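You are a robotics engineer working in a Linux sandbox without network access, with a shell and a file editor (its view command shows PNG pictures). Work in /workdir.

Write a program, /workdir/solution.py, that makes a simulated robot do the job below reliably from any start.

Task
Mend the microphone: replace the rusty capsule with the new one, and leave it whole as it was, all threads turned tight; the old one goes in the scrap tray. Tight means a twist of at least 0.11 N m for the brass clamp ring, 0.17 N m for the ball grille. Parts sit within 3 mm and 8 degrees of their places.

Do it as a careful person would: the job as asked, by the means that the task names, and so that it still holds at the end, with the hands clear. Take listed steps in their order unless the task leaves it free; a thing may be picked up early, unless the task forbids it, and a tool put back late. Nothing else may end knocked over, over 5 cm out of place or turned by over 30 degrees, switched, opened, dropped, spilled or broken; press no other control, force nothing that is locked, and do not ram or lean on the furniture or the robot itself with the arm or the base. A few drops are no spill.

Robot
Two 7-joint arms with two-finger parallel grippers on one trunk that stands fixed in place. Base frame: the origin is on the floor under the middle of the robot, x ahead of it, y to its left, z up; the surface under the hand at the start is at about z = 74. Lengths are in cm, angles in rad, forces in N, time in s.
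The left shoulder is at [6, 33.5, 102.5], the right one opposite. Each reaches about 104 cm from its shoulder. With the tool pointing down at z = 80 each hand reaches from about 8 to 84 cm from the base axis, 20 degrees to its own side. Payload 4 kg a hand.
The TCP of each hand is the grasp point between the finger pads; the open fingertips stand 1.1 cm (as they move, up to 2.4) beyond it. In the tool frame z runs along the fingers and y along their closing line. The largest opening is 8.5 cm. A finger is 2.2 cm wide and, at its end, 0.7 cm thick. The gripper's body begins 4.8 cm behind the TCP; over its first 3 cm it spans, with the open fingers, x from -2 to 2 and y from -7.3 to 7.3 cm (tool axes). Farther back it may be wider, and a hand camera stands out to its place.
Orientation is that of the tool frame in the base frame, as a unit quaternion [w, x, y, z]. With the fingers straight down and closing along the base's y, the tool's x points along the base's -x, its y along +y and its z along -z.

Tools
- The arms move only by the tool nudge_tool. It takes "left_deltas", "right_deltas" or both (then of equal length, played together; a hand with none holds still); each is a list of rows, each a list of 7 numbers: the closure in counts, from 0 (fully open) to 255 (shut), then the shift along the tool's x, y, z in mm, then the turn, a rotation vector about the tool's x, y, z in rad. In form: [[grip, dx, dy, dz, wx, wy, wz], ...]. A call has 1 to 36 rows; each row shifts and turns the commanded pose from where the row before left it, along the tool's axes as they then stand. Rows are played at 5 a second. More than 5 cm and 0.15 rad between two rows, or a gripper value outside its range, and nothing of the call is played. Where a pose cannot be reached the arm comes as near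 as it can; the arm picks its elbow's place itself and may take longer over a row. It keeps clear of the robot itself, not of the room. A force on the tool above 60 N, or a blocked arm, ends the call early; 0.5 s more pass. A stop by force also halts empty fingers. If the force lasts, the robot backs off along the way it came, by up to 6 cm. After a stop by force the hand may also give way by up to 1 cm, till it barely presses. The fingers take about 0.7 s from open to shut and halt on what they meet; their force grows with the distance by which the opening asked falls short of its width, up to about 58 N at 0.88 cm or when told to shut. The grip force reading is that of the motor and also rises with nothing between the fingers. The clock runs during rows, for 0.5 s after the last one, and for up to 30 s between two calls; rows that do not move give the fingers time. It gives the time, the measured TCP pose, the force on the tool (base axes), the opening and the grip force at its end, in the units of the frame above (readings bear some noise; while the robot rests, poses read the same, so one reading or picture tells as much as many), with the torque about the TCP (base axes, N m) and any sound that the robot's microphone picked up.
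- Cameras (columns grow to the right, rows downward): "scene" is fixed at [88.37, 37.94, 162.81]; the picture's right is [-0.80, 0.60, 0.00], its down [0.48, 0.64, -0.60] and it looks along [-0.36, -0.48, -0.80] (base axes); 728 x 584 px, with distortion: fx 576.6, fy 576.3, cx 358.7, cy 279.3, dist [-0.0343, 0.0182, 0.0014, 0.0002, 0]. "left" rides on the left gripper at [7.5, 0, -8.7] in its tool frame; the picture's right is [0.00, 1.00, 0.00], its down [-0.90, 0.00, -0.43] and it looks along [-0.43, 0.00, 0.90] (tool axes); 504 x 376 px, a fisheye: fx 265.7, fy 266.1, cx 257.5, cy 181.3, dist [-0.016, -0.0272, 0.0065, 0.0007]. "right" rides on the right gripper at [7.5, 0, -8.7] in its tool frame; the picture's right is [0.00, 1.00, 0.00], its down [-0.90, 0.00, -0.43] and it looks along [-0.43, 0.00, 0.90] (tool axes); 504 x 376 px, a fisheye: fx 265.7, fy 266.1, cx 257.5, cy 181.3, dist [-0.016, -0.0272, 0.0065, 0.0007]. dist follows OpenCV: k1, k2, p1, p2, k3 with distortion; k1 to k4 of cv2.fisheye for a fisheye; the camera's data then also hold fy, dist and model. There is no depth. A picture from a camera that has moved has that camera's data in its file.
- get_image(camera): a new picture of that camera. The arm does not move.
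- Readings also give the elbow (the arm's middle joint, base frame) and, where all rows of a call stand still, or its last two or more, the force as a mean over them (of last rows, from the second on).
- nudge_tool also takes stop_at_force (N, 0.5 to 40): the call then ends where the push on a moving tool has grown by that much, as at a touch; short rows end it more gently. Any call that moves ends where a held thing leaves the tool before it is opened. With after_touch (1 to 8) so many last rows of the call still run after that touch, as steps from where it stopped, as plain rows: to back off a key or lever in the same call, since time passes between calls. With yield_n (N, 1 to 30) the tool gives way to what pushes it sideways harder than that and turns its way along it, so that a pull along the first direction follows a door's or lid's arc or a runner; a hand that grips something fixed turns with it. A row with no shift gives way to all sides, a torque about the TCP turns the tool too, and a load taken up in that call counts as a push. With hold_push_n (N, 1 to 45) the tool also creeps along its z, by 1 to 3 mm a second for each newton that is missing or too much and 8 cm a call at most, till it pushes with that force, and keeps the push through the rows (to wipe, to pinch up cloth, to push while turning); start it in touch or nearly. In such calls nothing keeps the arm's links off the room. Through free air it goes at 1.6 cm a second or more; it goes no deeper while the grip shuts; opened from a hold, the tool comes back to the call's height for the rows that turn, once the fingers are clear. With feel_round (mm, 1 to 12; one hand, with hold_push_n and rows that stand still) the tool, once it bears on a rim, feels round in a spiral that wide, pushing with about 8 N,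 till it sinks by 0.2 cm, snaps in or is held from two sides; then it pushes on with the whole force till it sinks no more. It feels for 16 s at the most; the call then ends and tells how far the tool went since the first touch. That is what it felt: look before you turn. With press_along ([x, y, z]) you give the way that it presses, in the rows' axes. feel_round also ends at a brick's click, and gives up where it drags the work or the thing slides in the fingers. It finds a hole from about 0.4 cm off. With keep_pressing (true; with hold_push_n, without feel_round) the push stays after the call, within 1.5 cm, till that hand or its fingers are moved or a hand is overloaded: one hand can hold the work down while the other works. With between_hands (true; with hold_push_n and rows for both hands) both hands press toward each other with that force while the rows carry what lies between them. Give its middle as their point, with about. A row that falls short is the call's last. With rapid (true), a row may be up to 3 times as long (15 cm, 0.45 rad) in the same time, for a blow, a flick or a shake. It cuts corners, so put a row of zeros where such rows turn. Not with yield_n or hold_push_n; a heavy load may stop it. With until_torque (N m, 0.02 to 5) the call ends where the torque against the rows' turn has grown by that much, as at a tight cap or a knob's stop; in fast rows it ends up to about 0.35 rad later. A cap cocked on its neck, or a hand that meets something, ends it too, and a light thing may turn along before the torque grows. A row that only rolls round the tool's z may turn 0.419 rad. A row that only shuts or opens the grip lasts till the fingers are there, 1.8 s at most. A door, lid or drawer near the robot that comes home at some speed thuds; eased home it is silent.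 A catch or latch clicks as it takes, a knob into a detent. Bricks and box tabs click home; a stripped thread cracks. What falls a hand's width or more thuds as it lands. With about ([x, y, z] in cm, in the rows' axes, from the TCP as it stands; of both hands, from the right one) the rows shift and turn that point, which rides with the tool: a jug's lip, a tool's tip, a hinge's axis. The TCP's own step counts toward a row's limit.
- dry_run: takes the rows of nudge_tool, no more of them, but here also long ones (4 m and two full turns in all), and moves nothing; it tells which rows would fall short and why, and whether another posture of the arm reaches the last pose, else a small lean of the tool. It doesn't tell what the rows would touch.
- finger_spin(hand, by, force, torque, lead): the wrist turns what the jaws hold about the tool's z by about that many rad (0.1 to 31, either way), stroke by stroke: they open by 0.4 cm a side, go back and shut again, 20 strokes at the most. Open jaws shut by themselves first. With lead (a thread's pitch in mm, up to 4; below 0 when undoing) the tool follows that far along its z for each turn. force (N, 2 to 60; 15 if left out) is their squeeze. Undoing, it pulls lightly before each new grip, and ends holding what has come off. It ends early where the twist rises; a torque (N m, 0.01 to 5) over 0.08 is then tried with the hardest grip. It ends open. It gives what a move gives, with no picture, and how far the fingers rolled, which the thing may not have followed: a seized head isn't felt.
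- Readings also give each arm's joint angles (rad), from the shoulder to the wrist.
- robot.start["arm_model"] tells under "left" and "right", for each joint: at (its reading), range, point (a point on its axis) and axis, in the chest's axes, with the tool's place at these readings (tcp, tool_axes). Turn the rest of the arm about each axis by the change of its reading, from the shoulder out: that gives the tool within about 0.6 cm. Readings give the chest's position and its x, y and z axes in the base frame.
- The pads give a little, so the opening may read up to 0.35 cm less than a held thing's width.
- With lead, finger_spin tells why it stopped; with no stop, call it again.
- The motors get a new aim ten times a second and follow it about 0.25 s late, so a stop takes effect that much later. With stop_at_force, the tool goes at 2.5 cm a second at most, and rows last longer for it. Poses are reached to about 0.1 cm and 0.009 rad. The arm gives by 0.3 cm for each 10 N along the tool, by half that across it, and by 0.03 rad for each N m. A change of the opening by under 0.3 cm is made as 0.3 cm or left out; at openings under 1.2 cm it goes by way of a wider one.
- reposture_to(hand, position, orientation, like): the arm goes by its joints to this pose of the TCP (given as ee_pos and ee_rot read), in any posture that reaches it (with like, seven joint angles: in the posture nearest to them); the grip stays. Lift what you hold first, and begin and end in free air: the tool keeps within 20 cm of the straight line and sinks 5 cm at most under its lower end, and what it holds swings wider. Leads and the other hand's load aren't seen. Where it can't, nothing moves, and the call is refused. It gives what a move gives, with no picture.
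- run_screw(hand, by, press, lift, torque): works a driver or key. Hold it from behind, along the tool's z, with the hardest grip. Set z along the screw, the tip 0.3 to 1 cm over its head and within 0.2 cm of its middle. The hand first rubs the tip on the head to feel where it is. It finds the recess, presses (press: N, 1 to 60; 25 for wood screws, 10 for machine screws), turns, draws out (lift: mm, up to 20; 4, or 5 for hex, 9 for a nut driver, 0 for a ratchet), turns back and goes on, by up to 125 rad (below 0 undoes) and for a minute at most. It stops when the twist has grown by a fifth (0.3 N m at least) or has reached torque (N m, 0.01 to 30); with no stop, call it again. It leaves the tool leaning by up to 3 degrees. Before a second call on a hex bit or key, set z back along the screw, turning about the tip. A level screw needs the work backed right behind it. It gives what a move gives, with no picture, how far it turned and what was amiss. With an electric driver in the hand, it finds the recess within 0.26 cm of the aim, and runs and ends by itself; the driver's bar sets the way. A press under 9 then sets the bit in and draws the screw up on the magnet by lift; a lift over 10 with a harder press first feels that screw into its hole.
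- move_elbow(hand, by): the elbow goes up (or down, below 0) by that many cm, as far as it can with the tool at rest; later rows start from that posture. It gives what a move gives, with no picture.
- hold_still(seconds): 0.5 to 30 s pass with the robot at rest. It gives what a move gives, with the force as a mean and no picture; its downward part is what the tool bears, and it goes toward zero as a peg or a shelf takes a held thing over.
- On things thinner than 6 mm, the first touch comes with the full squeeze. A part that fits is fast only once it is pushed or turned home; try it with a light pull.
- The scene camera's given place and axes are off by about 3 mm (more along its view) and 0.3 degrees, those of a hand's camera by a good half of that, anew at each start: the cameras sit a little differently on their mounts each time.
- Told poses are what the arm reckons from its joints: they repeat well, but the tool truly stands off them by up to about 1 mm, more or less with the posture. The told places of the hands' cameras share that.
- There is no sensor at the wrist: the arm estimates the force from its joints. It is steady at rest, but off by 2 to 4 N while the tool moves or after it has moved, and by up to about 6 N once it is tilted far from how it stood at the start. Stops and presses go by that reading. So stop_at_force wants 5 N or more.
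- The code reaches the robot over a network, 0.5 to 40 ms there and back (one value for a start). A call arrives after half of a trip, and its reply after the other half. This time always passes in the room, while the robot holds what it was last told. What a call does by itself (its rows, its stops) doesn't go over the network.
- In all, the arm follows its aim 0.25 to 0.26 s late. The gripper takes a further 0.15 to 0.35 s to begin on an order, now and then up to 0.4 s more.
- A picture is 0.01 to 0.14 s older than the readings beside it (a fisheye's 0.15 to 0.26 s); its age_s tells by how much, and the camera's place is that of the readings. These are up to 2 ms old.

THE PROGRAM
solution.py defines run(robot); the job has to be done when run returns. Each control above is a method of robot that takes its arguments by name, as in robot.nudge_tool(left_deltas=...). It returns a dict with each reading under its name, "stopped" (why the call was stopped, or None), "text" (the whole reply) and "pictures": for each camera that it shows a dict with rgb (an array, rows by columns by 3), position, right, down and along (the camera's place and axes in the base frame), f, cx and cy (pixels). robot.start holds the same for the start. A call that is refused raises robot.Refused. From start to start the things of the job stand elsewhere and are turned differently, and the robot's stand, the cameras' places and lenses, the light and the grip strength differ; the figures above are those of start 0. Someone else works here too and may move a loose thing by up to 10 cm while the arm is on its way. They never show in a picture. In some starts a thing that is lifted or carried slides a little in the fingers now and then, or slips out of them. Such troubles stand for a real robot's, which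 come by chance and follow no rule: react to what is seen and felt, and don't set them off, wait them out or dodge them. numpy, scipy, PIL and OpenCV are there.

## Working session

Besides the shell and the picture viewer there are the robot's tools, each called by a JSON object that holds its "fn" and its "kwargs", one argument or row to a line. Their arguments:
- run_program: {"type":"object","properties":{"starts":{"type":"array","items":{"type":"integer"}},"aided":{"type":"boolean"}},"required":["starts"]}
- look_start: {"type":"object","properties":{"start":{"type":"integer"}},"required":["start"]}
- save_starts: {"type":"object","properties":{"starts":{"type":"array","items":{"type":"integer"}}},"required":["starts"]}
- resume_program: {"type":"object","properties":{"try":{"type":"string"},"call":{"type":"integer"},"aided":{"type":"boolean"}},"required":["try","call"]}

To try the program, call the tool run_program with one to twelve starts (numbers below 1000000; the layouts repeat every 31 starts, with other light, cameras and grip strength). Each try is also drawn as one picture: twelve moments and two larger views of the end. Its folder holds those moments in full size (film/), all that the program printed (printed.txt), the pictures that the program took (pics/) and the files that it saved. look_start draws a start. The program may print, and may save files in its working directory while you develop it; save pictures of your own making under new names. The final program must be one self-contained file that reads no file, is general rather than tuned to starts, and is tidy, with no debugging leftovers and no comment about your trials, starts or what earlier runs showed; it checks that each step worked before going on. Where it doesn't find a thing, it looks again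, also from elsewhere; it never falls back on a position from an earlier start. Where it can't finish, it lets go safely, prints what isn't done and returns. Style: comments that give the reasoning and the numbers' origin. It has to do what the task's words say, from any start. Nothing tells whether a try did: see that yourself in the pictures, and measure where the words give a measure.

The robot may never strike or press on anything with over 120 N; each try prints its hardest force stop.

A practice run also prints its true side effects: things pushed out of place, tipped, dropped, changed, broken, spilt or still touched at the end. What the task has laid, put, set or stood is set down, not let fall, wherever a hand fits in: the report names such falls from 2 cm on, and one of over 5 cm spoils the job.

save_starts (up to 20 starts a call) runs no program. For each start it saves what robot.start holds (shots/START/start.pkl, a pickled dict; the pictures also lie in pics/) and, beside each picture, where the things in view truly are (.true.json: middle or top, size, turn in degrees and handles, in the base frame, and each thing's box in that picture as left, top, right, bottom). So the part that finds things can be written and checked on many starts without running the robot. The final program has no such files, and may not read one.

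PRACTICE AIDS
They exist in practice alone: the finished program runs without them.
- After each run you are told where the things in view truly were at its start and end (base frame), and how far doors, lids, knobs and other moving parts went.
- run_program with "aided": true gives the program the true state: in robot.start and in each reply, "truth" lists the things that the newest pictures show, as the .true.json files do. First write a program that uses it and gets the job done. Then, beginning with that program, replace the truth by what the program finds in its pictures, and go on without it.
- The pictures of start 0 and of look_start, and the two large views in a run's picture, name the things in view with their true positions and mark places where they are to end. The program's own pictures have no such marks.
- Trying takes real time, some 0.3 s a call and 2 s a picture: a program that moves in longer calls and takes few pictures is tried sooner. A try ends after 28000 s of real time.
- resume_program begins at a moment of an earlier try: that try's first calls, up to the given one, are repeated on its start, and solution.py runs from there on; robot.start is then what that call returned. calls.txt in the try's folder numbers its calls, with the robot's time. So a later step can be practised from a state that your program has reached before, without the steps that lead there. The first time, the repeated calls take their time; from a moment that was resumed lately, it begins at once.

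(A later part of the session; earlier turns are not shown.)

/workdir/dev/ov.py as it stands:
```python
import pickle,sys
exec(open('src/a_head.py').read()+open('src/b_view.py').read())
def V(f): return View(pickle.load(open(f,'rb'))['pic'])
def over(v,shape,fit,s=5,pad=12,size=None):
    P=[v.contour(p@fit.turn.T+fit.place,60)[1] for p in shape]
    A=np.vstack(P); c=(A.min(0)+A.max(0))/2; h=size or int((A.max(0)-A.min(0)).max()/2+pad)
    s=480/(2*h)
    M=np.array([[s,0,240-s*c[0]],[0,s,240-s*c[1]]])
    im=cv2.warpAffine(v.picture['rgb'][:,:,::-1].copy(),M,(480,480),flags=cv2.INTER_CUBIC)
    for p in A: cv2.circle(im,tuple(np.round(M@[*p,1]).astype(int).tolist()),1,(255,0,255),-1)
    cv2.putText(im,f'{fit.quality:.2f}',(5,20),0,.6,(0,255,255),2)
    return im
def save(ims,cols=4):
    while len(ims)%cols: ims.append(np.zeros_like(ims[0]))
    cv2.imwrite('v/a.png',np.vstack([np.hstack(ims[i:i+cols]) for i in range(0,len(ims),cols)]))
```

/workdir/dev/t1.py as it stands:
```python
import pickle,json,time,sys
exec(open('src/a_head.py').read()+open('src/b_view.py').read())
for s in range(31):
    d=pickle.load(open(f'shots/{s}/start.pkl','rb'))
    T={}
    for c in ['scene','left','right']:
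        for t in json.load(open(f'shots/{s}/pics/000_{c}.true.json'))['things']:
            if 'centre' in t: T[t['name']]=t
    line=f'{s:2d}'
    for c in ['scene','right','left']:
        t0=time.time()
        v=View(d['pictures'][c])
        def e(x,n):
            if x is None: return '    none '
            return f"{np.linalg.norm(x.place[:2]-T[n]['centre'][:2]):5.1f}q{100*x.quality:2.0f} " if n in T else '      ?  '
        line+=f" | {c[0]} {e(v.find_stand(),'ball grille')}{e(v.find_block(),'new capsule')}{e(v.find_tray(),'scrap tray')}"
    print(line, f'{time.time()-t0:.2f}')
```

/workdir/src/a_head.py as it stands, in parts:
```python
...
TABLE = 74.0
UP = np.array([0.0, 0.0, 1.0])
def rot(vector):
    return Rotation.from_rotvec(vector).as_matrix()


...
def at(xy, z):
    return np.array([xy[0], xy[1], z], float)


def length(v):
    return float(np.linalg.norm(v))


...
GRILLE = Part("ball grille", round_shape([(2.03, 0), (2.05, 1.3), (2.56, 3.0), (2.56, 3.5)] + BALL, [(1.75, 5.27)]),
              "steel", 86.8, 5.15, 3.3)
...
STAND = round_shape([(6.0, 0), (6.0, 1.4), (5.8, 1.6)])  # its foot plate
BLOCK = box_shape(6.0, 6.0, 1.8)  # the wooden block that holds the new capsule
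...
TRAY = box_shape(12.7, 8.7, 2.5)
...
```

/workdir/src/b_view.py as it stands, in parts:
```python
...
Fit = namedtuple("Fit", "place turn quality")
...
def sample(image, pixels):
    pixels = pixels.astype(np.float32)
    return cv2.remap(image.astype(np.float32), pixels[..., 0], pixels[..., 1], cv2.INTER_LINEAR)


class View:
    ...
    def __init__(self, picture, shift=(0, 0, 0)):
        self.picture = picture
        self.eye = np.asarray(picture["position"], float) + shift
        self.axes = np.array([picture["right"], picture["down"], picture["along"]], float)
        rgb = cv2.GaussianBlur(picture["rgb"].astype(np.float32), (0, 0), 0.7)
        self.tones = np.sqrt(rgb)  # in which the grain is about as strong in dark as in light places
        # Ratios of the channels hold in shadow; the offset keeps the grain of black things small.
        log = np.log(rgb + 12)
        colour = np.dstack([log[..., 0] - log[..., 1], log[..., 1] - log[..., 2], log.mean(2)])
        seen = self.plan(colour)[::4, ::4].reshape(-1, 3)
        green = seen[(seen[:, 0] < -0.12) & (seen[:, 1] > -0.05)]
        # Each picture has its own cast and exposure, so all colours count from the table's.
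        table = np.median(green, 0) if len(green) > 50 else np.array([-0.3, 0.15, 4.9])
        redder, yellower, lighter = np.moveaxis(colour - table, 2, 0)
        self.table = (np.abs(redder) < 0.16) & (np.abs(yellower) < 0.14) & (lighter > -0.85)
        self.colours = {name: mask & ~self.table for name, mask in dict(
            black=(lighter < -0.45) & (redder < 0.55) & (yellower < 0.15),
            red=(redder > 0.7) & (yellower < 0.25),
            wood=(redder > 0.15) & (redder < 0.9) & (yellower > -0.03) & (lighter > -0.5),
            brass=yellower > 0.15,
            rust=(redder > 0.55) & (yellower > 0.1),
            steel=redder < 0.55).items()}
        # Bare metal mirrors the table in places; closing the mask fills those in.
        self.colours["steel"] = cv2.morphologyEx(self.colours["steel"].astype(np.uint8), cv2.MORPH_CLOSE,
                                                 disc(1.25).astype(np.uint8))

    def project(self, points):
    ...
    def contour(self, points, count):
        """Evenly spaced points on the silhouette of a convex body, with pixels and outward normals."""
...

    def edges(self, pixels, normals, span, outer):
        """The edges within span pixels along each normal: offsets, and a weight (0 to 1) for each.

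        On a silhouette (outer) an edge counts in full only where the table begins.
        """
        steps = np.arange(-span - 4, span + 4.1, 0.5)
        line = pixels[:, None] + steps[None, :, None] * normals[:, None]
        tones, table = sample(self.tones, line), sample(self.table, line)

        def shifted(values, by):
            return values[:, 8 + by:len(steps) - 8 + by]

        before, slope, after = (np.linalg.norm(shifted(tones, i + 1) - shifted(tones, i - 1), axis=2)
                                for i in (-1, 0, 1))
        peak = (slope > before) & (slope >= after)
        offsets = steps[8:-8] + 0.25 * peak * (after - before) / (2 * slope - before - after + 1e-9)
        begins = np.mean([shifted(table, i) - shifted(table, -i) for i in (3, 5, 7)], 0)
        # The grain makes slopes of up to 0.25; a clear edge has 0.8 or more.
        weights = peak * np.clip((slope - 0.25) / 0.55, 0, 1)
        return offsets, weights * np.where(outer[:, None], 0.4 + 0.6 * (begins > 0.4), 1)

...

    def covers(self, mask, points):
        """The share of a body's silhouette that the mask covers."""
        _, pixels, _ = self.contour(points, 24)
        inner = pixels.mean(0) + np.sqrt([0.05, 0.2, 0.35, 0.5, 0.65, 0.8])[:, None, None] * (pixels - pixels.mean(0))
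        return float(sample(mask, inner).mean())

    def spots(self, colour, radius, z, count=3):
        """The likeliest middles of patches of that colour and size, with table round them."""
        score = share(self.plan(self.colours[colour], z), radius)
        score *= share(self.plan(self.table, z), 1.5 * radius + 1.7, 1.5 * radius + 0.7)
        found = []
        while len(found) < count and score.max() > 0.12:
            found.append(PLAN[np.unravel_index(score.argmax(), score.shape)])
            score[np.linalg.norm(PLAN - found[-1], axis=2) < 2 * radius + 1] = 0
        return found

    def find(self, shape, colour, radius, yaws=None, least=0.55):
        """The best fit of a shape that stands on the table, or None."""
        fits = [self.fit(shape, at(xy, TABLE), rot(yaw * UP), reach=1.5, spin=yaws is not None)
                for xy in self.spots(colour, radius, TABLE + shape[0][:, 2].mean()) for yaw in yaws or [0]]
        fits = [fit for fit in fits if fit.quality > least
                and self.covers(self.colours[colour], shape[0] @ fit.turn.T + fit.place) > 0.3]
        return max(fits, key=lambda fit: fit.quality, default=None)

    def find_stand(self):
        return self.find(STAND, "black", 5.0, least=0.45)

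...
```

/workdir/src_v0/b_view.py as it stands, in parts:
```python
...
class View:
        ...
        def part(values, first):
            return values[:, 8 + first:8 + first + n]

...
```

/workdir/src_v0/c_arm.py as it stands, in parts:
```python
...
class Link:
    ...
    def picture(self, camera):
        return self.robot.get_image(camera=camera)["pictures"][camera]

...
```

View /workdir/v/a.png

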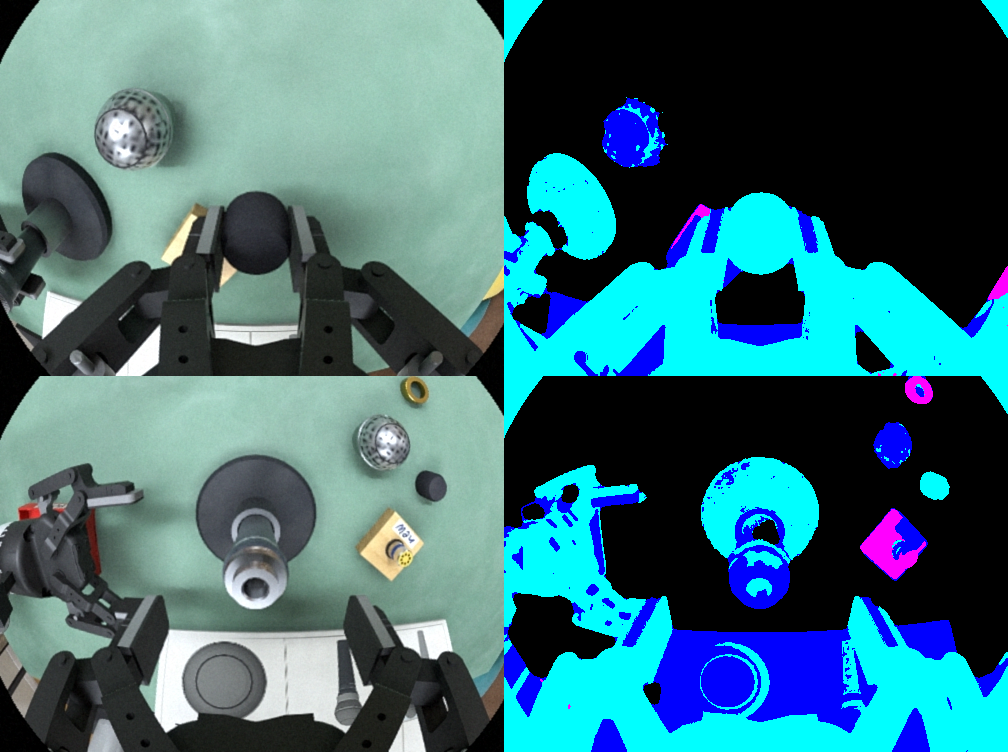

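```bash
cd /workdir && python3 - <<'EOF'
s=open('src/b_view.py').read()
a=s.index("    def edges(self"); b=s.index("    def covers(self")
s=s[:a]+'''    def lines(self, shape, place, turn):
        """Points along all lines of a shape, with pixels, normals and whether they are on its silhouette."""
        lines = [self.contour(points @ turn.T + place, 36 if i else 72) for i, points in enumerate(shape)]
        rim, pixels, normals = (np.vstack(values) for values in zip(*lines))
        return rim, pixels, normals, np.arange(len(rim)) < 72

    def edge(self, pixels, normals, outer):
        """How steep the picture is along the normals, and how well (0 to 1) that fits a thing's edge.

        The grain makes slopes of up to 0.2, a clear edge 0.7 or more. A slope across the normal is
        a sign of texture, and a silhouette counts in full only where the table begins.
        """
        xx, xy, yy = np.moveaxis(sample(self.slopes, pixels), -1, 0)
        x, y = normals[:, :1], normals[:, 1:]
        square = np.clip(x * x * xx + 2 * x * y * xy + y * y * yy, 0, xx + yy)
        along, across = np.sqrt(square), np.sqrt(xx + yy - square)
        begins = sample(self.table, pixels + 2.5 * normals[:, None]) - sample(self.table, pixels - 2.5 * normals[:, None])
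        return along, np.clip((along - across - 0.15) / 0.5, 0, 1) * np.where(outer[:, None] & (begins < 0.4), 0.4, 1)

    def fit(self, shape, place, turn=np.eye(3), reach=0.8, spin=False):
        """Slide a shape sideways, and spin it about the vertical if asked, till its lines lie on edges."""
        place = np.array(place, float)
        scale = self.picture["f"] / length(place + turn @ shape[0].mean(0) - self.eye)  # pixels a cm
        rim, pixels, normals, outer = self.lines(shape, place, turn)
        if pixels.min() < -1e3:
            return Fit(place, turn, 0.0)
        # First the best of all shifts within reach, so that a texture or a neighbour can't mislead.
        grid = np.linspace(-reach, reach, 2 * int(np.clip(reach * scale / 1.2, 2, 20)) + 1)
        shifts = np.stack(np.meshgrid(grid, grid), -1).reshape(-1, 2)
        motion = np.stack([self.project(rim + move) - pixels for move in 0.1 * np.eye(3)[:2]], 1) / 0.1
        votes = self.edge(pixels[:, None] + shifts @ motion, normals, outer)[1].sum(0)
        place += at(shifts[votes.argmax()], 0)
        # Then least squares on the edges nearby, with ever less weight for stray ones.
        steps = np.arange(-5, 5.1, 0.5)
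        for width in [4.0, 3.0] * spin + [2.0, 1.4, 1.0, 1.0]:
            rim, pixels, normals, outer = self.lines(shape, place, turn)
            slope, weights = self.edge(pixels[:, None] + steps[:, None] * normals[:, None], normals, outer)
            before, slope, after = slope[:, :-2], slope[:, 1:-1], slope[:, 2:]
            weights = weights[:, 1:-1] * ((slope > before) & (slope >= after))
            offsets = steps[1:-1] + 0.25 * np.clip((after - before) / (2 * slope - before - after + 1e-9), -1, 1)
            near = weights / (1 + (offsets / width) ** 2) ** 2
            offset, weight = offsets[np.arange(len(rim)), near.argmax(1)], near.max(1)
            moves = [[1, 0, 0], [0, 1, 0]] + [np.cross(UP, rim - place)] * spin
            rates = np.stack([np.sum((self.project(rim + 0.01 * np.array(move)) - pixels) * normals, 1) / 0.01
                              for move in moves], 1)
            normal = rates.T @ (weight[:, None] * rates) + 0.1 * scale ** 2 * np.eye(len(moves))
            step = np.linalg.solve(normal, rates.T @ (weight * offset))
            place += at(step, 0)
            turn = rot(step[2] * UP) @ turn if spin else turn
        return Fit(place, turn, float((weights * (np.abs(offsets) < 1.3)).max(1).mean()))

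'''+s[b:]
s=s.replace("""        self.tones = np.sqrt(rgb)  # in which the grain is about as strong in dark as in light places
""","""        # After a square root, the grain is about as strong in dark as in light places.
        down, right = np.gradient(np.sqrt(rgb), axis=(0, 1))
        self.slopes = np.dstack([np.sum(a * b, 2) for a, b in ((right, right), (right, down), (down, down))])
""")
s=s.replace("""    pixels = pixels.astype(np.float32)
    return cv2.remap(image.astype(np.float32), pixels""","""    pixels = pixels.astype(np.float32)
    return cv2.remap(np.asarray(image, np.float32), pixels""")
s=s.replace("least=0.55","least=0.5").replace("least=0.45","least=0.4")
open('src/b_view.py','w').write(s)
EOF
python3 dev/t2.py runs/019_start0/p*.pkl; python3 dev/t1.py
```

```text
rt0/p004   survey/overview/look S: 0.4q80  B: 0.4q90  T: 0.4q80  G:-        F:-        R:-       
rt0/p006         calibrate/look S: 0.3q69  B: 0.3q95  T: 0.3q81  G:-        F:-        R:-        head G [0.01 0.23]q46 [-0.02  0.14]q52 [-0.02  0.21]q44
rt0/p008         calibrate/look S: 0.3q72  B: 0.4q87  T: 0.4q74  G:-        F:-        R:-        head G [-0.26  0.07]q54 [-0.23  0.12]q52 [-0.23  0.15]q48
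rt0/p010       take_handle/look S: 0.2q75  B: 0.3q88  T:miss     G:-        F:-        R:-        head G [-0.14  0.06]q48 [-0.14  0.06]q49 [-0.15  0.02]q49
rt0/p015       take_handle/look S:miss     B: 0.3q88  T:miss     G:-        F:-        R:-        head G [-0.16  0.07]q52 [-0.16  0.06]q52 [-0.16  0.03]q51
rt0/p018    unscrew:grille/look S: 0.3q62  B: 0.2q95  T:miss     G:-        F:-        R:-        head G [-0.07  0.09]q45 [-0.13  0.14]q52 [-0.14  0.15]q50
rt0/p021    unscrew:grille/look S: 0.2q61  B: 0.1q87  T:miss     G:-        F:-        R:-        head G [-0.16  0.06]q50 [-0.14  0.11]q52 [-0.13  0.04]q46
rt0/p046       park:grille/look S: 0.6q51  B:miss     T:miss     G:-        F:-        R:-       
rt0/p052   take_off:filter/look S: 0.4q62  B: 0.3q94  T:miss     G: 0.3q56  F:-        R:-        head F [-0.08  0.3 ]q54 [-0.08  0.3 ]q54 [-0.08  0.3 ]q54
rt0/p055   take_off:filter/look S: 0.2q64  B: 0.1q86  T:miss     G:miss     F:-        R:-        head F [-0.05  0.11]q69 [-0.05  0.11]q70 [-0.05  0.11]q69
rt0/p061       park:filter/look S: 0.6q83  B:miss     T:miss     G:miss     F:-        R:-       
rt0/p067      unscrew:ring/look S: 0.4q62  B: 0.3q94  T:miss     G: 0.3q58  F: 0.3q100  R:-        head O [-0.18  0.24]q58 [-0.18  0.25]q57 [-0.18  0.24]q57
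rt0/p070      unscrew:ring/look S: 0.2q63  B: 0.2q87  T:miss     G:miss     F: 0.2q99  R:-        head O [-0.1 -0. ]q52 [-0.1  -0.02]q52 [-0.1   0.01]q50
rt0/p089         park:ring/look S: 1.1q46  B: 0.6q65  T:miss     G:miss     F: 0.5q70  R:-       
rt0/p095      pull_capsule/look S: 0.4q60  B: 0.3q96  T:miss     G: 0.3q59  F: 0.3q99  R: 0.3q92  head O [-0.07  0.34]q68 [-0.07  0.34]q68 [-0.07  0.34]q68
rt0/p098      pull_capsule/look S: 0.2q62  B: 0.2q87  T:miss     G:miss     F: 0.1q100  R:miss     head O [-0.08 -0.  ]q60 [-0.08 -0.02]q57 [-0.08  0.01]q60
rt0/p112             scrap/look S:miss     B:miss     T: 0.3q53  G:miss     F:-        R:miss    
rt0/p117             scrap/look S: 0.3q61  B:miss     T: 0.5q54  G:miss     F:-        R:miss    
rt0/p121       take_handle/look S: 0.3q74  B: 0.3q94  T:miss     G:miss     F: 0.2q100  R: 0.2q88  head H [-0.14  0.23]q71 [-0.14  0.23]q71 [-0.14  0.24]q70
rt0/p126       take_handle/look S: 0.3q64  B: 0.3q96  T:miss     G: 0.2q59  F: 0.2q100  R: 0.1q88  head H [-0.26  0.2 ]q68 [-0.26  0.2 ]q68 [-0.26  0.2 ]q68
rt0/p128       take_handle/look S: 0.3q61  B: 0.3q95  T:miss     G: 0.2q59  F: 0.2q100  R: 0.1q87  head H [-0.26  0.18]q69 [-0.26  0.18]q69 [-0.26  0.19]q68
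rt0/p130       take_handle/look S: 0.3q63  B: 0.3q95  T:miss     G: 0.2q62  F: 0.2q99  R: 0.1q88  head H [-0.26  0.19]q70 [-0.26  0.19]q70 [-0.26  0.19]q69
rt0/p133     fetch:capsule/look S: 0.4q77  B: 0.5q82  T:miss     G:miss     F: 0.4q100  R:miss    
 0 | s   0.1q88   0.2q88   0.2q61  | r   0.2q75   0.1q91   0.2q91  | l   0.5q74   0.5q77     none  0.29
 1 | s   1.7q88   1.9q72       ?   | r   0.3q75   0.4q86       ?   | l   0.6q69   0.7q79       ?   0.57
 2 | s   0.1q88   0.2q95       ?   | r   0.5q72   0.5q93       ?   | l   0.4q75     none       ?   0.41
 3 | s   0.4q87   0.3q98   0.4q86  | r   0.1q72   0.1q84   0.1q78  | l   0.2q79   0.4q72   0.2q77  0.63
 4 | s   0.4q88   0.4q94   0.7q84  | r   0.2q83   0.2q83   1.0q49  | l   0.1q80   0.1q71   0.3q66  0.54
 5 | s   0.7q80   0.7q79       ?   | r   0.4q86   0.3q76       ?   | l   0.1q75   0.7q63       ?   0.78
 6 | s   0.4q90   0.3q75   0.5q79  | r   0.2q70   0.1q83   0.3q63  | l   0.2q69   0.4q68   0.3q57  0.71
 7 | s   0.5q88   0.5q89   0.4q91  | r   0.6q68   0.7q81   0.9q68  | l   0.1q62   0.1q79   0.2q51  0.71
 8 | s   0.5q88   0.4q82   0.5q73  | r   0.3q84   0.2q88   0.4q90  | l   0.1q78   0.2q89   0.1q70  0.67
 9 | s   0.1q90   0.3q72       ?   | r   0.1q68   0.1q89       ?   | l   0.2q56   0.3q55       ?   0.74
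10 | s   0.2q89   0.2q88   0.2q75  | r   0.1q77   0.2q87   0.1q90  | l   0.2q75   0.3q87   0.3q71  0.56
11 | s   0.1q90   0.2q88   0.2q62  | r   0.2q77   0.3q90   0.3q90  | l   0.4q67   0.5q69     none  0.44
12 | s   0.9q88   0.9q80   0.8q72  | r   0.2q74   0.1q83   0.3q84  | l   0.4q71   0.4q64   0.7q71  0.62
13 | s   0.2q84   0.3q80   0.4q69  | r   0.1q77   0.1q84   1.1q68  | l   0.4q71   0.6q83  48.2q44  0.71
14 | s   0.9q89   0.9q96       ?   | r   0.2q87   0.2q62       ?   | l   0.2q80   0.4q78       ?   0.64
15 | s   0.1q85   0.1q85   0.2q72  | r   0.4q74   0.5q88   0.5q63  | l   0.1q67     none   0.2q75  0.77
16 | s   0.2q63   0.4q80   0.2q68  | r   0.2q79   0.2q86   0.2q67  | l   0.5q78   0.6q81   0.5q69  0.56
17 | s   0.5q92   0.7q81     none  | r   0.1q87   0.2q90       ?   | l   0.1q85     none       ?   0.54
18 | s   0.5q87   0.3q85       ?   | r   0.5q84   0.4q84       ?   | l   0.2q78   0.2q69     none  0.54
19 | s   0.7q90   0.7q68     none  | r   0.2q75   0.1q91       ?   | l   0.3q60   0.1q78       ?   0.80
20 | s   0.4q91   0.3q96   0.5q70  | r   0.2q87   0.2q94   0.5q68  | l   0.3q77   0.3q70   0.6q61  0.76
21 | s   1.3q90   1.4q68   1.3q76  | r   0.1q71   0.1q84   0.4q91  | l   0.0q68   0.3q77   0.1q68  0.55
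22 | s   0.4q90   0.5q78       ?   | r   0.1q73   0.2q86       ?   | l   0.3q85   0.2q73       ?   0.41
23 | s   0.5q91   0.5q88       ?   | r   0.2q79   0.2q80     none  | l   0.1q79   0.2q87       ?   0.53
24 | s   0.2q86   0.3q76       ?   | r   0.4q70   0.5q94       ?   | l   0.3q70   0.2q68       ?   0.68
25 | s   0.3q88   0.3q81   0.1q73  | r   0.3q72   0.3q79   0.4q95  | l   0.4q73   0.4q68   0.5q68  0.51
26 | s   0.1q90   0.2q75   0.2q64  | r   0.1q80   0.2q82   0.7q56  | l   0.2q58   0.6q75   0.4q52  0.50
27 | s   0.6q91   0.6q93   0.7q69  | r   0.1q68   0.1q92   0.2q66  | l   0.6q88   0.7q88     none  0.47
28 | s   0.7q91   0.8q67   0.7q69  | r   0.1q85   0.1q89     none  | l   0.2q69   0.4q76   0.4q58  0.63
29 | s   0.6q92   0.8q81   0.3q69  | r   0.2q71   0.3q90   0.3q74  | l   0.1q73   0.2q70   0.3q81  0.62
30 | s   0.5q90   0.5q87       ?   | r   0.2q76   0.3q78       ?   | l   0.3q80   0.3q81     none  0.74
```

```bash
cd /workdir && python3 - <<'EOF'
s=open('src/b_view.py').read()
s=s.replace("steel=redder < 0.55).items()}","steel=(redder < 0.55) & (yellower < 0.05) & (lighter > -0.45)).items()}")
s=s.replace("""        # Bare metal mirrors the table in places; closing the mask fills those in.""","""        # Bare metal mirrors the table and has dark holes; closing the mask fills those in.""")
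s=s.replace("count=3):","count=4):")
open('src/b_view.py','w').write(s)
exec(open('dev/ov.py').read())
R='runs/019_start0/p%03d.pkl'
for n in (52,61,121,70):
    v=V(R%n)
    for xy in v.spots('steel',2.57,TABLE + GRILLE.shape[0][:, 2].mean()):
        f=v.fit(GRILLE.shape,at(xy,TABLE),reach=1.5); print(n,xy,np.round(f.place,2),round(f.quality,2),round(v.covers(v.colours['steel'],GRILLE.shape[0]+f.place),2))
v=V(R%15)
for xy in v.spots('black',5,75):
        f=v.fit(STAND,at(xy,TABLE),reach=1.5); print(xy,np.round(f.place,2),round(f.quality,2))
EOF
```

```text
52 [44.75 27.5 ] [45.61 25.94 74.  ] 0.38 0.54
52 [ 66.75 -16.5 ] [ 67.03 -15.43  74.  ] 0.57 0.64
52 [ 43.   -29.25] [ 41.16 -30.59  74.  ] 0.24 1.0
52 [ 57.25 -18.5 ] [ 56.9  -18.14  74.  ] 0.35 0.31
61 [ 66.75 -15.  ] [ 67.04 -15.31  74.  ] 0.48 0.68
61 [ 45.5 -23. ] [ 45.75 -24.77  74.  ] 0.13 0.44
61 [46.25  2.75] [44.97  3.43 74.  ] 0.13 0.64
61 [38.5  11.25] [37.7   9.89 74.  ] 0.12 0.62
121 [52.25 -3.5 ] [52.39 -3.74 74.  ] 0.39 0.75
121 [ 66.75 -15.75] [ 66.96 -15.5   74.  ] 0.59 0.65
121 [ 43.   -29.25] [ 41.31 -30.42  74.  ] 0.26 0.99
121 [ 57.  -18.5] [ 57.01 -18.17  74.  ] 0.25 0.31
70 [72.5 27. ] [71.8  25.44 74.  ] 0.37 1.0
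70 [ 67.5  -16.25] [ 67.04 -15.77  74.  ] 0.46 0.48
70 [69.75 18.75] [69.6  19.12 74.  ] 0.22 0.89
70 [67.5  -4.25] [66.6 -4.  74. ] 0.4 0.6
[57.   -5.25] [58.57 -3.75 74.  ] 0.35
[84.25 18.  ] [84.51 19.46 74.  ] 0.14
[ 84.5 -26. ] [ 84.2  -27.19  74.  ] 0.13
[ 75.75 -19.25] [ 77.85 -18.25  74.  ] 0.14
```

```bash
cd /workdir && python3 - <<'EOF'
s=open('src/b_view.py').read()
a=s.index("    def covers(self"); b=s.index("    def spots(self")
s=s[:a]+'''    def covers(self, mask, points, sizes=(0.2, 0.45, 0.6, 0.7, 0.8, 0.9)):
        """The share that the mask covers of copies of a body's silhouette in these relative sizes."""
        _, pixels, _ = self.contour(points, 24)
        return float(sample(mask, pixels.mean(0) + np.multiply.outer(sizes, pixels - pixels.mean(0))).mean())

'''+s[b:]
a=s.index("    def find(self")
s=s[:a]+'''    def find(self, shape, colour, radius, yaws=None):
        """The best fit of a shape that stands on the table, or None."""
        best, best_score = None, 0.25
        for xy in self.spots(colour, radius, TABLE + shape[0][:, 2].mean()):
            for yaw in yaws or [0]:
                fit = self.fit(shape, at(xy, TABLE), rot(yaw * UP), 1 + radius / 4, spin=yaws is not None)
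                body = shape[0] @ fit.turn.T + fit.place
                score = (fit.quality * min(1, 2 * self.covers(self.colours[colour], body))
                         * min(1, 1.4 * self.covers(self.table, body, (1.2, 1.35))))
                if score > best_score:
                    best, best_score = fit._replace(quality=score), score
        return best

    def find_stand(self):
        return self.find(STAND, "black", 5.0)

    def find_tray(self):
        return self.find(TRAY, "red", 5.0, [i * np.pi / 9 for i in range(9)])

    def find_block(self):
        return self.find(BLOCK, "wood", 3.0, [i * np.pi / 8 for i in range(4)])

    def find_part(self, part):
        return self.find(part.shape, part.colour, part.width / 2)


'''
open('src/b_view.py','w').write(s)
EOF
python3 dev/t2.py runs/019_start0/p*.pkl | cut -c1-150; python3 dev/t1.py
```

```text
rt0/p004   survey/overview/look S: 0.4q80  B: 0.4q90  T: 0.4q80  G:FALSE28[51.  2.] F:FALSE31[55. -5.] R:-       
rt0/p006         calibrate/look S: 0.3q69  B: 0.3q95  T: 0.3q81  G:-        F:-        R:-        head G [0.01 0.23]q46 [-0.02  0.14]q52 [-0.02  0.21]
rt0/p008         calibrate/look S: 0.3q72  B: 0.4q87  T: 0.4q74  G:-        F:FALSE33[ 72. -18.] R:-        head G [-0.26  0.07]q54 [-0.23  0.12]q52 [
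rt0/p010       take_handle/look S: 0.2q75  B: 0.3q88  T:miss     G:-        F:FALSE33[ 72. -18.] R:-        head G [-0.14  0.06]q48 [-0.14  0.06]q49 [
rt0/p015       take_handle/look S: 0.2q55  B: 0.3q88  T:miss     G:-        F:FALSE33[ 72. -18.] R:-        head G [-0.16  0.07]q52 [-0.16  0.06]q52 [
rt0/p018    unscrew:grille/look S: 0.3q54  B: 0.2q95  T:miss     G:-        F:-        R:-        head G [-0.07  0.09]q45 [-0.13  0.14]q52 [-0.14  0.1
rt0/p021    unscrew:grille/look S: 0.2q56  B: 0.1q86  T:miss     G:-        F:FALSE34[ 72. -18.] R:-        head G [-0.16  0.06]q50 [-0.14  0.11]q52 [
rt0/p046       park:grille/look S: 0.6q47  B:miss     T:miss     G:-        F:-        R:-       
rt0/p052   take_off:filter/look S: 0.4q56  B: 0.3q94  T:miss     G: 0.3q56  F:-        R:-        head F [-0.08  0.3 ]q54 [-0.08  0.3 ]q54 [-0.08  0.3
rt0/p055   take_off:filter/look S: 0.2q59  B: 0.1q86  T:miss     G: 0.1q44  F:FALSE27[72. 10.] R:-        head F [-0.05  0.11]q69 [-0.05  0.11]q70 [-0
rt0/p061       park:filter/look S: 0.6q83  B:miss     T:miss     G: 0.4q47  F:-        R:-       
rt0/p067      unscrew:ring/look S: 0.4q54  B: 0.3q94  T:miss     G: 0.3q58  F: 0.3q100  R:-        head O [-0.18  0.24]q58 [-0.18  0.25]q57 [-0.18  0.
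rt0/p070      unscrew:ring/look S: 0.2q57  B: 0.2q87  T:miss     G: 0.1q45  F: 0.2q99  R:-        head O [-0.1 -0. ]q52 [-0.1  -0.02]q52 [-0.1   0.01]
rt0/p089         park:ring/look S: 1.1q35  B: 0.6q52  T:miss     G:miss     F: 0.5q56  R:-       
rt0/p095      pull_capsule/look S: 0.4q56  B: 0.3q96  T:miss     G: 0.3q59  F: 0.3q99  R: 0.3q92  head O [-0.07  0.34]q68 [-0.07  0.34]q68 [-0.07  0.3
rt0/p098      pull_capsule/look S: 0.2q56  B: 0.2q87  T:miss     G: 0.1q46  F: 0.1q100  R:miss     head O [-0.08 -0.  ]q60 [-0.08 -0.02]q57 [-0.08  0.
rt0/p112             scrap/look S: 0.1q54  B:miss     T: 0.3q53  G:miss     F:-        R:miss    
rt0/p117             scrap/look S: 0.3q53  B:miss     T: 0.5q54  G:miss     F:-        R:miss    
rt0/p121       take_handle/look S: 0.3q74  B: 0.3q94  T:miss     G: 0.2q59  F: 0.2q100  R: 0.2q88  head H [-0.14  0.23]q71 [-0.14  0.23]q71 [-0.14  0.
rt0/p126       take_handle/look S: 0.3q58  B: 0.3q96  T:miss     G: 0.2q59  F: 0.2q100  R: 0.1q88  head H [-0.26  0.2 ]q68 [-0.26  0.2 ]q68 [-0.26  0.
rt0/p128       take_handle/look S: 0.3q56  B: 0.3q95  T:miss     G: 0.2q59  F: 0.2q100  R: 0.1q87  head H [-0.26  0.18]q69 [-0.26  0.18]q69 [-0.26  0.
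rt0/p130       take_handle/look S: 0.3q57  B: 0.3q95  T:miss     G: 0.2q62  F: 0.2q99  R: 0.1q87  head H [-0.26  0.19]q70 [-0.26  0.19]q70 [-0.26  0.1
rt0/p133     fetch:capsule/look S: 0.4q78  B: 0.5q80  T:miss     G:miss     F: 0.4q100  R:miss    
 0 | s   0.1q88   0.2q88   0.2q61  | r   0.2q74   0.1q92   0.2q91  | l   0.5q67   0.6q79   0.6q37  0.65
 1 | s   1.7q88   1.9q72       ?   | r   0.3q76   0.4q86       ?   | l   0.6q68   0.7q79       ?   0.68
 2 | s   0.1q88   0.2q95       ?   | r   0.5q74   0.5q93       ?   | l   0.4q76     none       ?   0.73
 3 | s   0.4q87   0.3q98   0.4q88  | r   0.1q72   0.1q84   0.4q54  | l   0.2q79   0.4q73   0.2q77  0.98
 4 | s   0.4q88   0.4q98   0.7q84  | r   0.2q82   0.2q83   0.9q42  | l   0.1q79   0.1q71   0.4q44  0.61
 5 | s   0.7q80   0.7q79       ?   | r   0.4q85   0.3q76       ?   | l   0.1q75   0.7q64       ?   0.93
 6 | s   0.4q90   0.3q75   0.5q79  | r   0.2q70   0.1q83   0.3q66  | l   0.2q69   0.4q68   0.3q57  0.94
 7 | s   0.5q88   0.5q89   0.4q92  | r   0.6q68   0.7q81   1.0q68  | l   0.1q59   0.1q79   0.1q38  0.77
 8 | s   0.5q88   0.4q82   0.5q74  | r   0.3q84   0.2q88   0.4q90  | l   0.1q77   0.2q89   0.1q70  0.64
 9 | s   0.1q90   0.3q73       ?   | r   0.1q68   0.1q89       ?   | l   0.2q55   0.3q53       ?   0.97
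10 | s   0.2q89   0.2q88   0.2q75  | r   0.1q77   0.2q87   0.1q90  | l   0.2q75   0.3q87   0.3q70  0.65
11 | s   0.1q90   0.2q88   0.2q62  | r   0.2q78   0.3q91   0.3q90  | l   0.4q67   0.5q69   0.5q35  0.67
12 | s   0.9q88   0.9q80   0.8q72  | r   0.2q74   0.1q83   0.3q83  | l   0.4q71   0.4q64   0.7q71  0.66
13 | s   0.2q81   0.3q80   0.5q67  | r   0.1q78   0.0q78   1.1q67  | l   0.4q71   0.6q83   1.2q25  0.99
14 | s   0.9q89   0.9q96       ?   | r   0.2q86   0.2q60       ?   | l   0.2q80   0.4q78       ?   0.68
15 | s   0.1q85   0.1q86   0.2q72  | r   0.4q74   0.5q88   0.5q64  | l   0.1q67   0.1q32   0.2q73  1.02
16 | s   0.2q63   0.4q80   0.2q68  | r   0.2q79   0.2q86   0.2q65  | l   0.5q78   0.6q81   0.5q68  0.62
17 | s   0.5q92   0.7q81       ?   | r   0.1q87   0.2q90       ?   | l   0.1q84   0.1q36       ?   0.35
18 | s   0.5q87   0.5q75       ?   | r   0.5q84   0.4q83       ?   | l   0.2q77   0.2q68       ?   0.36
19 | s   0.7q90   0.7q68       ?   | r   0.2q75   0.1q91       ?   | l   0.3q60   0.1q78       ?   0.72
20 | s   0.4q91   0.3q96   0.5q70  | r   0.2q88   0.2q94   0.5q67  | l   0.3q77   0.3q70   0.5q58  0.91
21 | s   1.3q90   1.4q68   1.3q76  | r   0.1q71   0.1q84   0.4q90  | l   0.0q68   0.3q78   0.1q68  0.65
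22 | s   0.4q90   0.5q78       ?   | r   0.1q73   0.2q87       ?   | l   0.3q85   0.2q73       ?   0.68
23 | s   0.5q91   0.5q88       ?   | r   0.2q79   0.2q79       ?   | l   0.1q77   0.2q88       ?   0.94
24 | s   0.2q85   0.3q77       ?   | r   0.4q70   0.5q94       ?   | l   0.3q68   0.2q68       ?   0.90
25 | s   0.3q83   0.3q82   0.1q73  | r   0.3q72   0.3q79   0.4q97  | l   0.4q73   0.4q68   0.6q69  0.63
26 | s   0.1q90   0.2q75   0.2q65  | r   0.1q80   0.2q82   0.7q56  | l   0.2q58   0.6q76   0.4q52  0.64
27 | s   0.6q91   0.6q93   0.7q69  | r   0.1q70   0.1q92   0.2q65  | l   0.6q88   0.7q88   0.6q41  1.05
28 | s   0.7q92   0.8q67   0.7q69  | r   0.1q85   0.1q89     none  | l   0.2q69   0.4q79   0.4q58  0.68
29 | s   0.6q92   0.8q81   0.3q69  | r   0.2q71   0.3q90   0.3q74  | l   0.1q73   0.2q70   0.3q81  0.71
30 | s   0.5q90   0.5q87       ?   | r   0.2q76   0.3q78       ?   | l   0.3q80   0.3q81       ?   0.90
```

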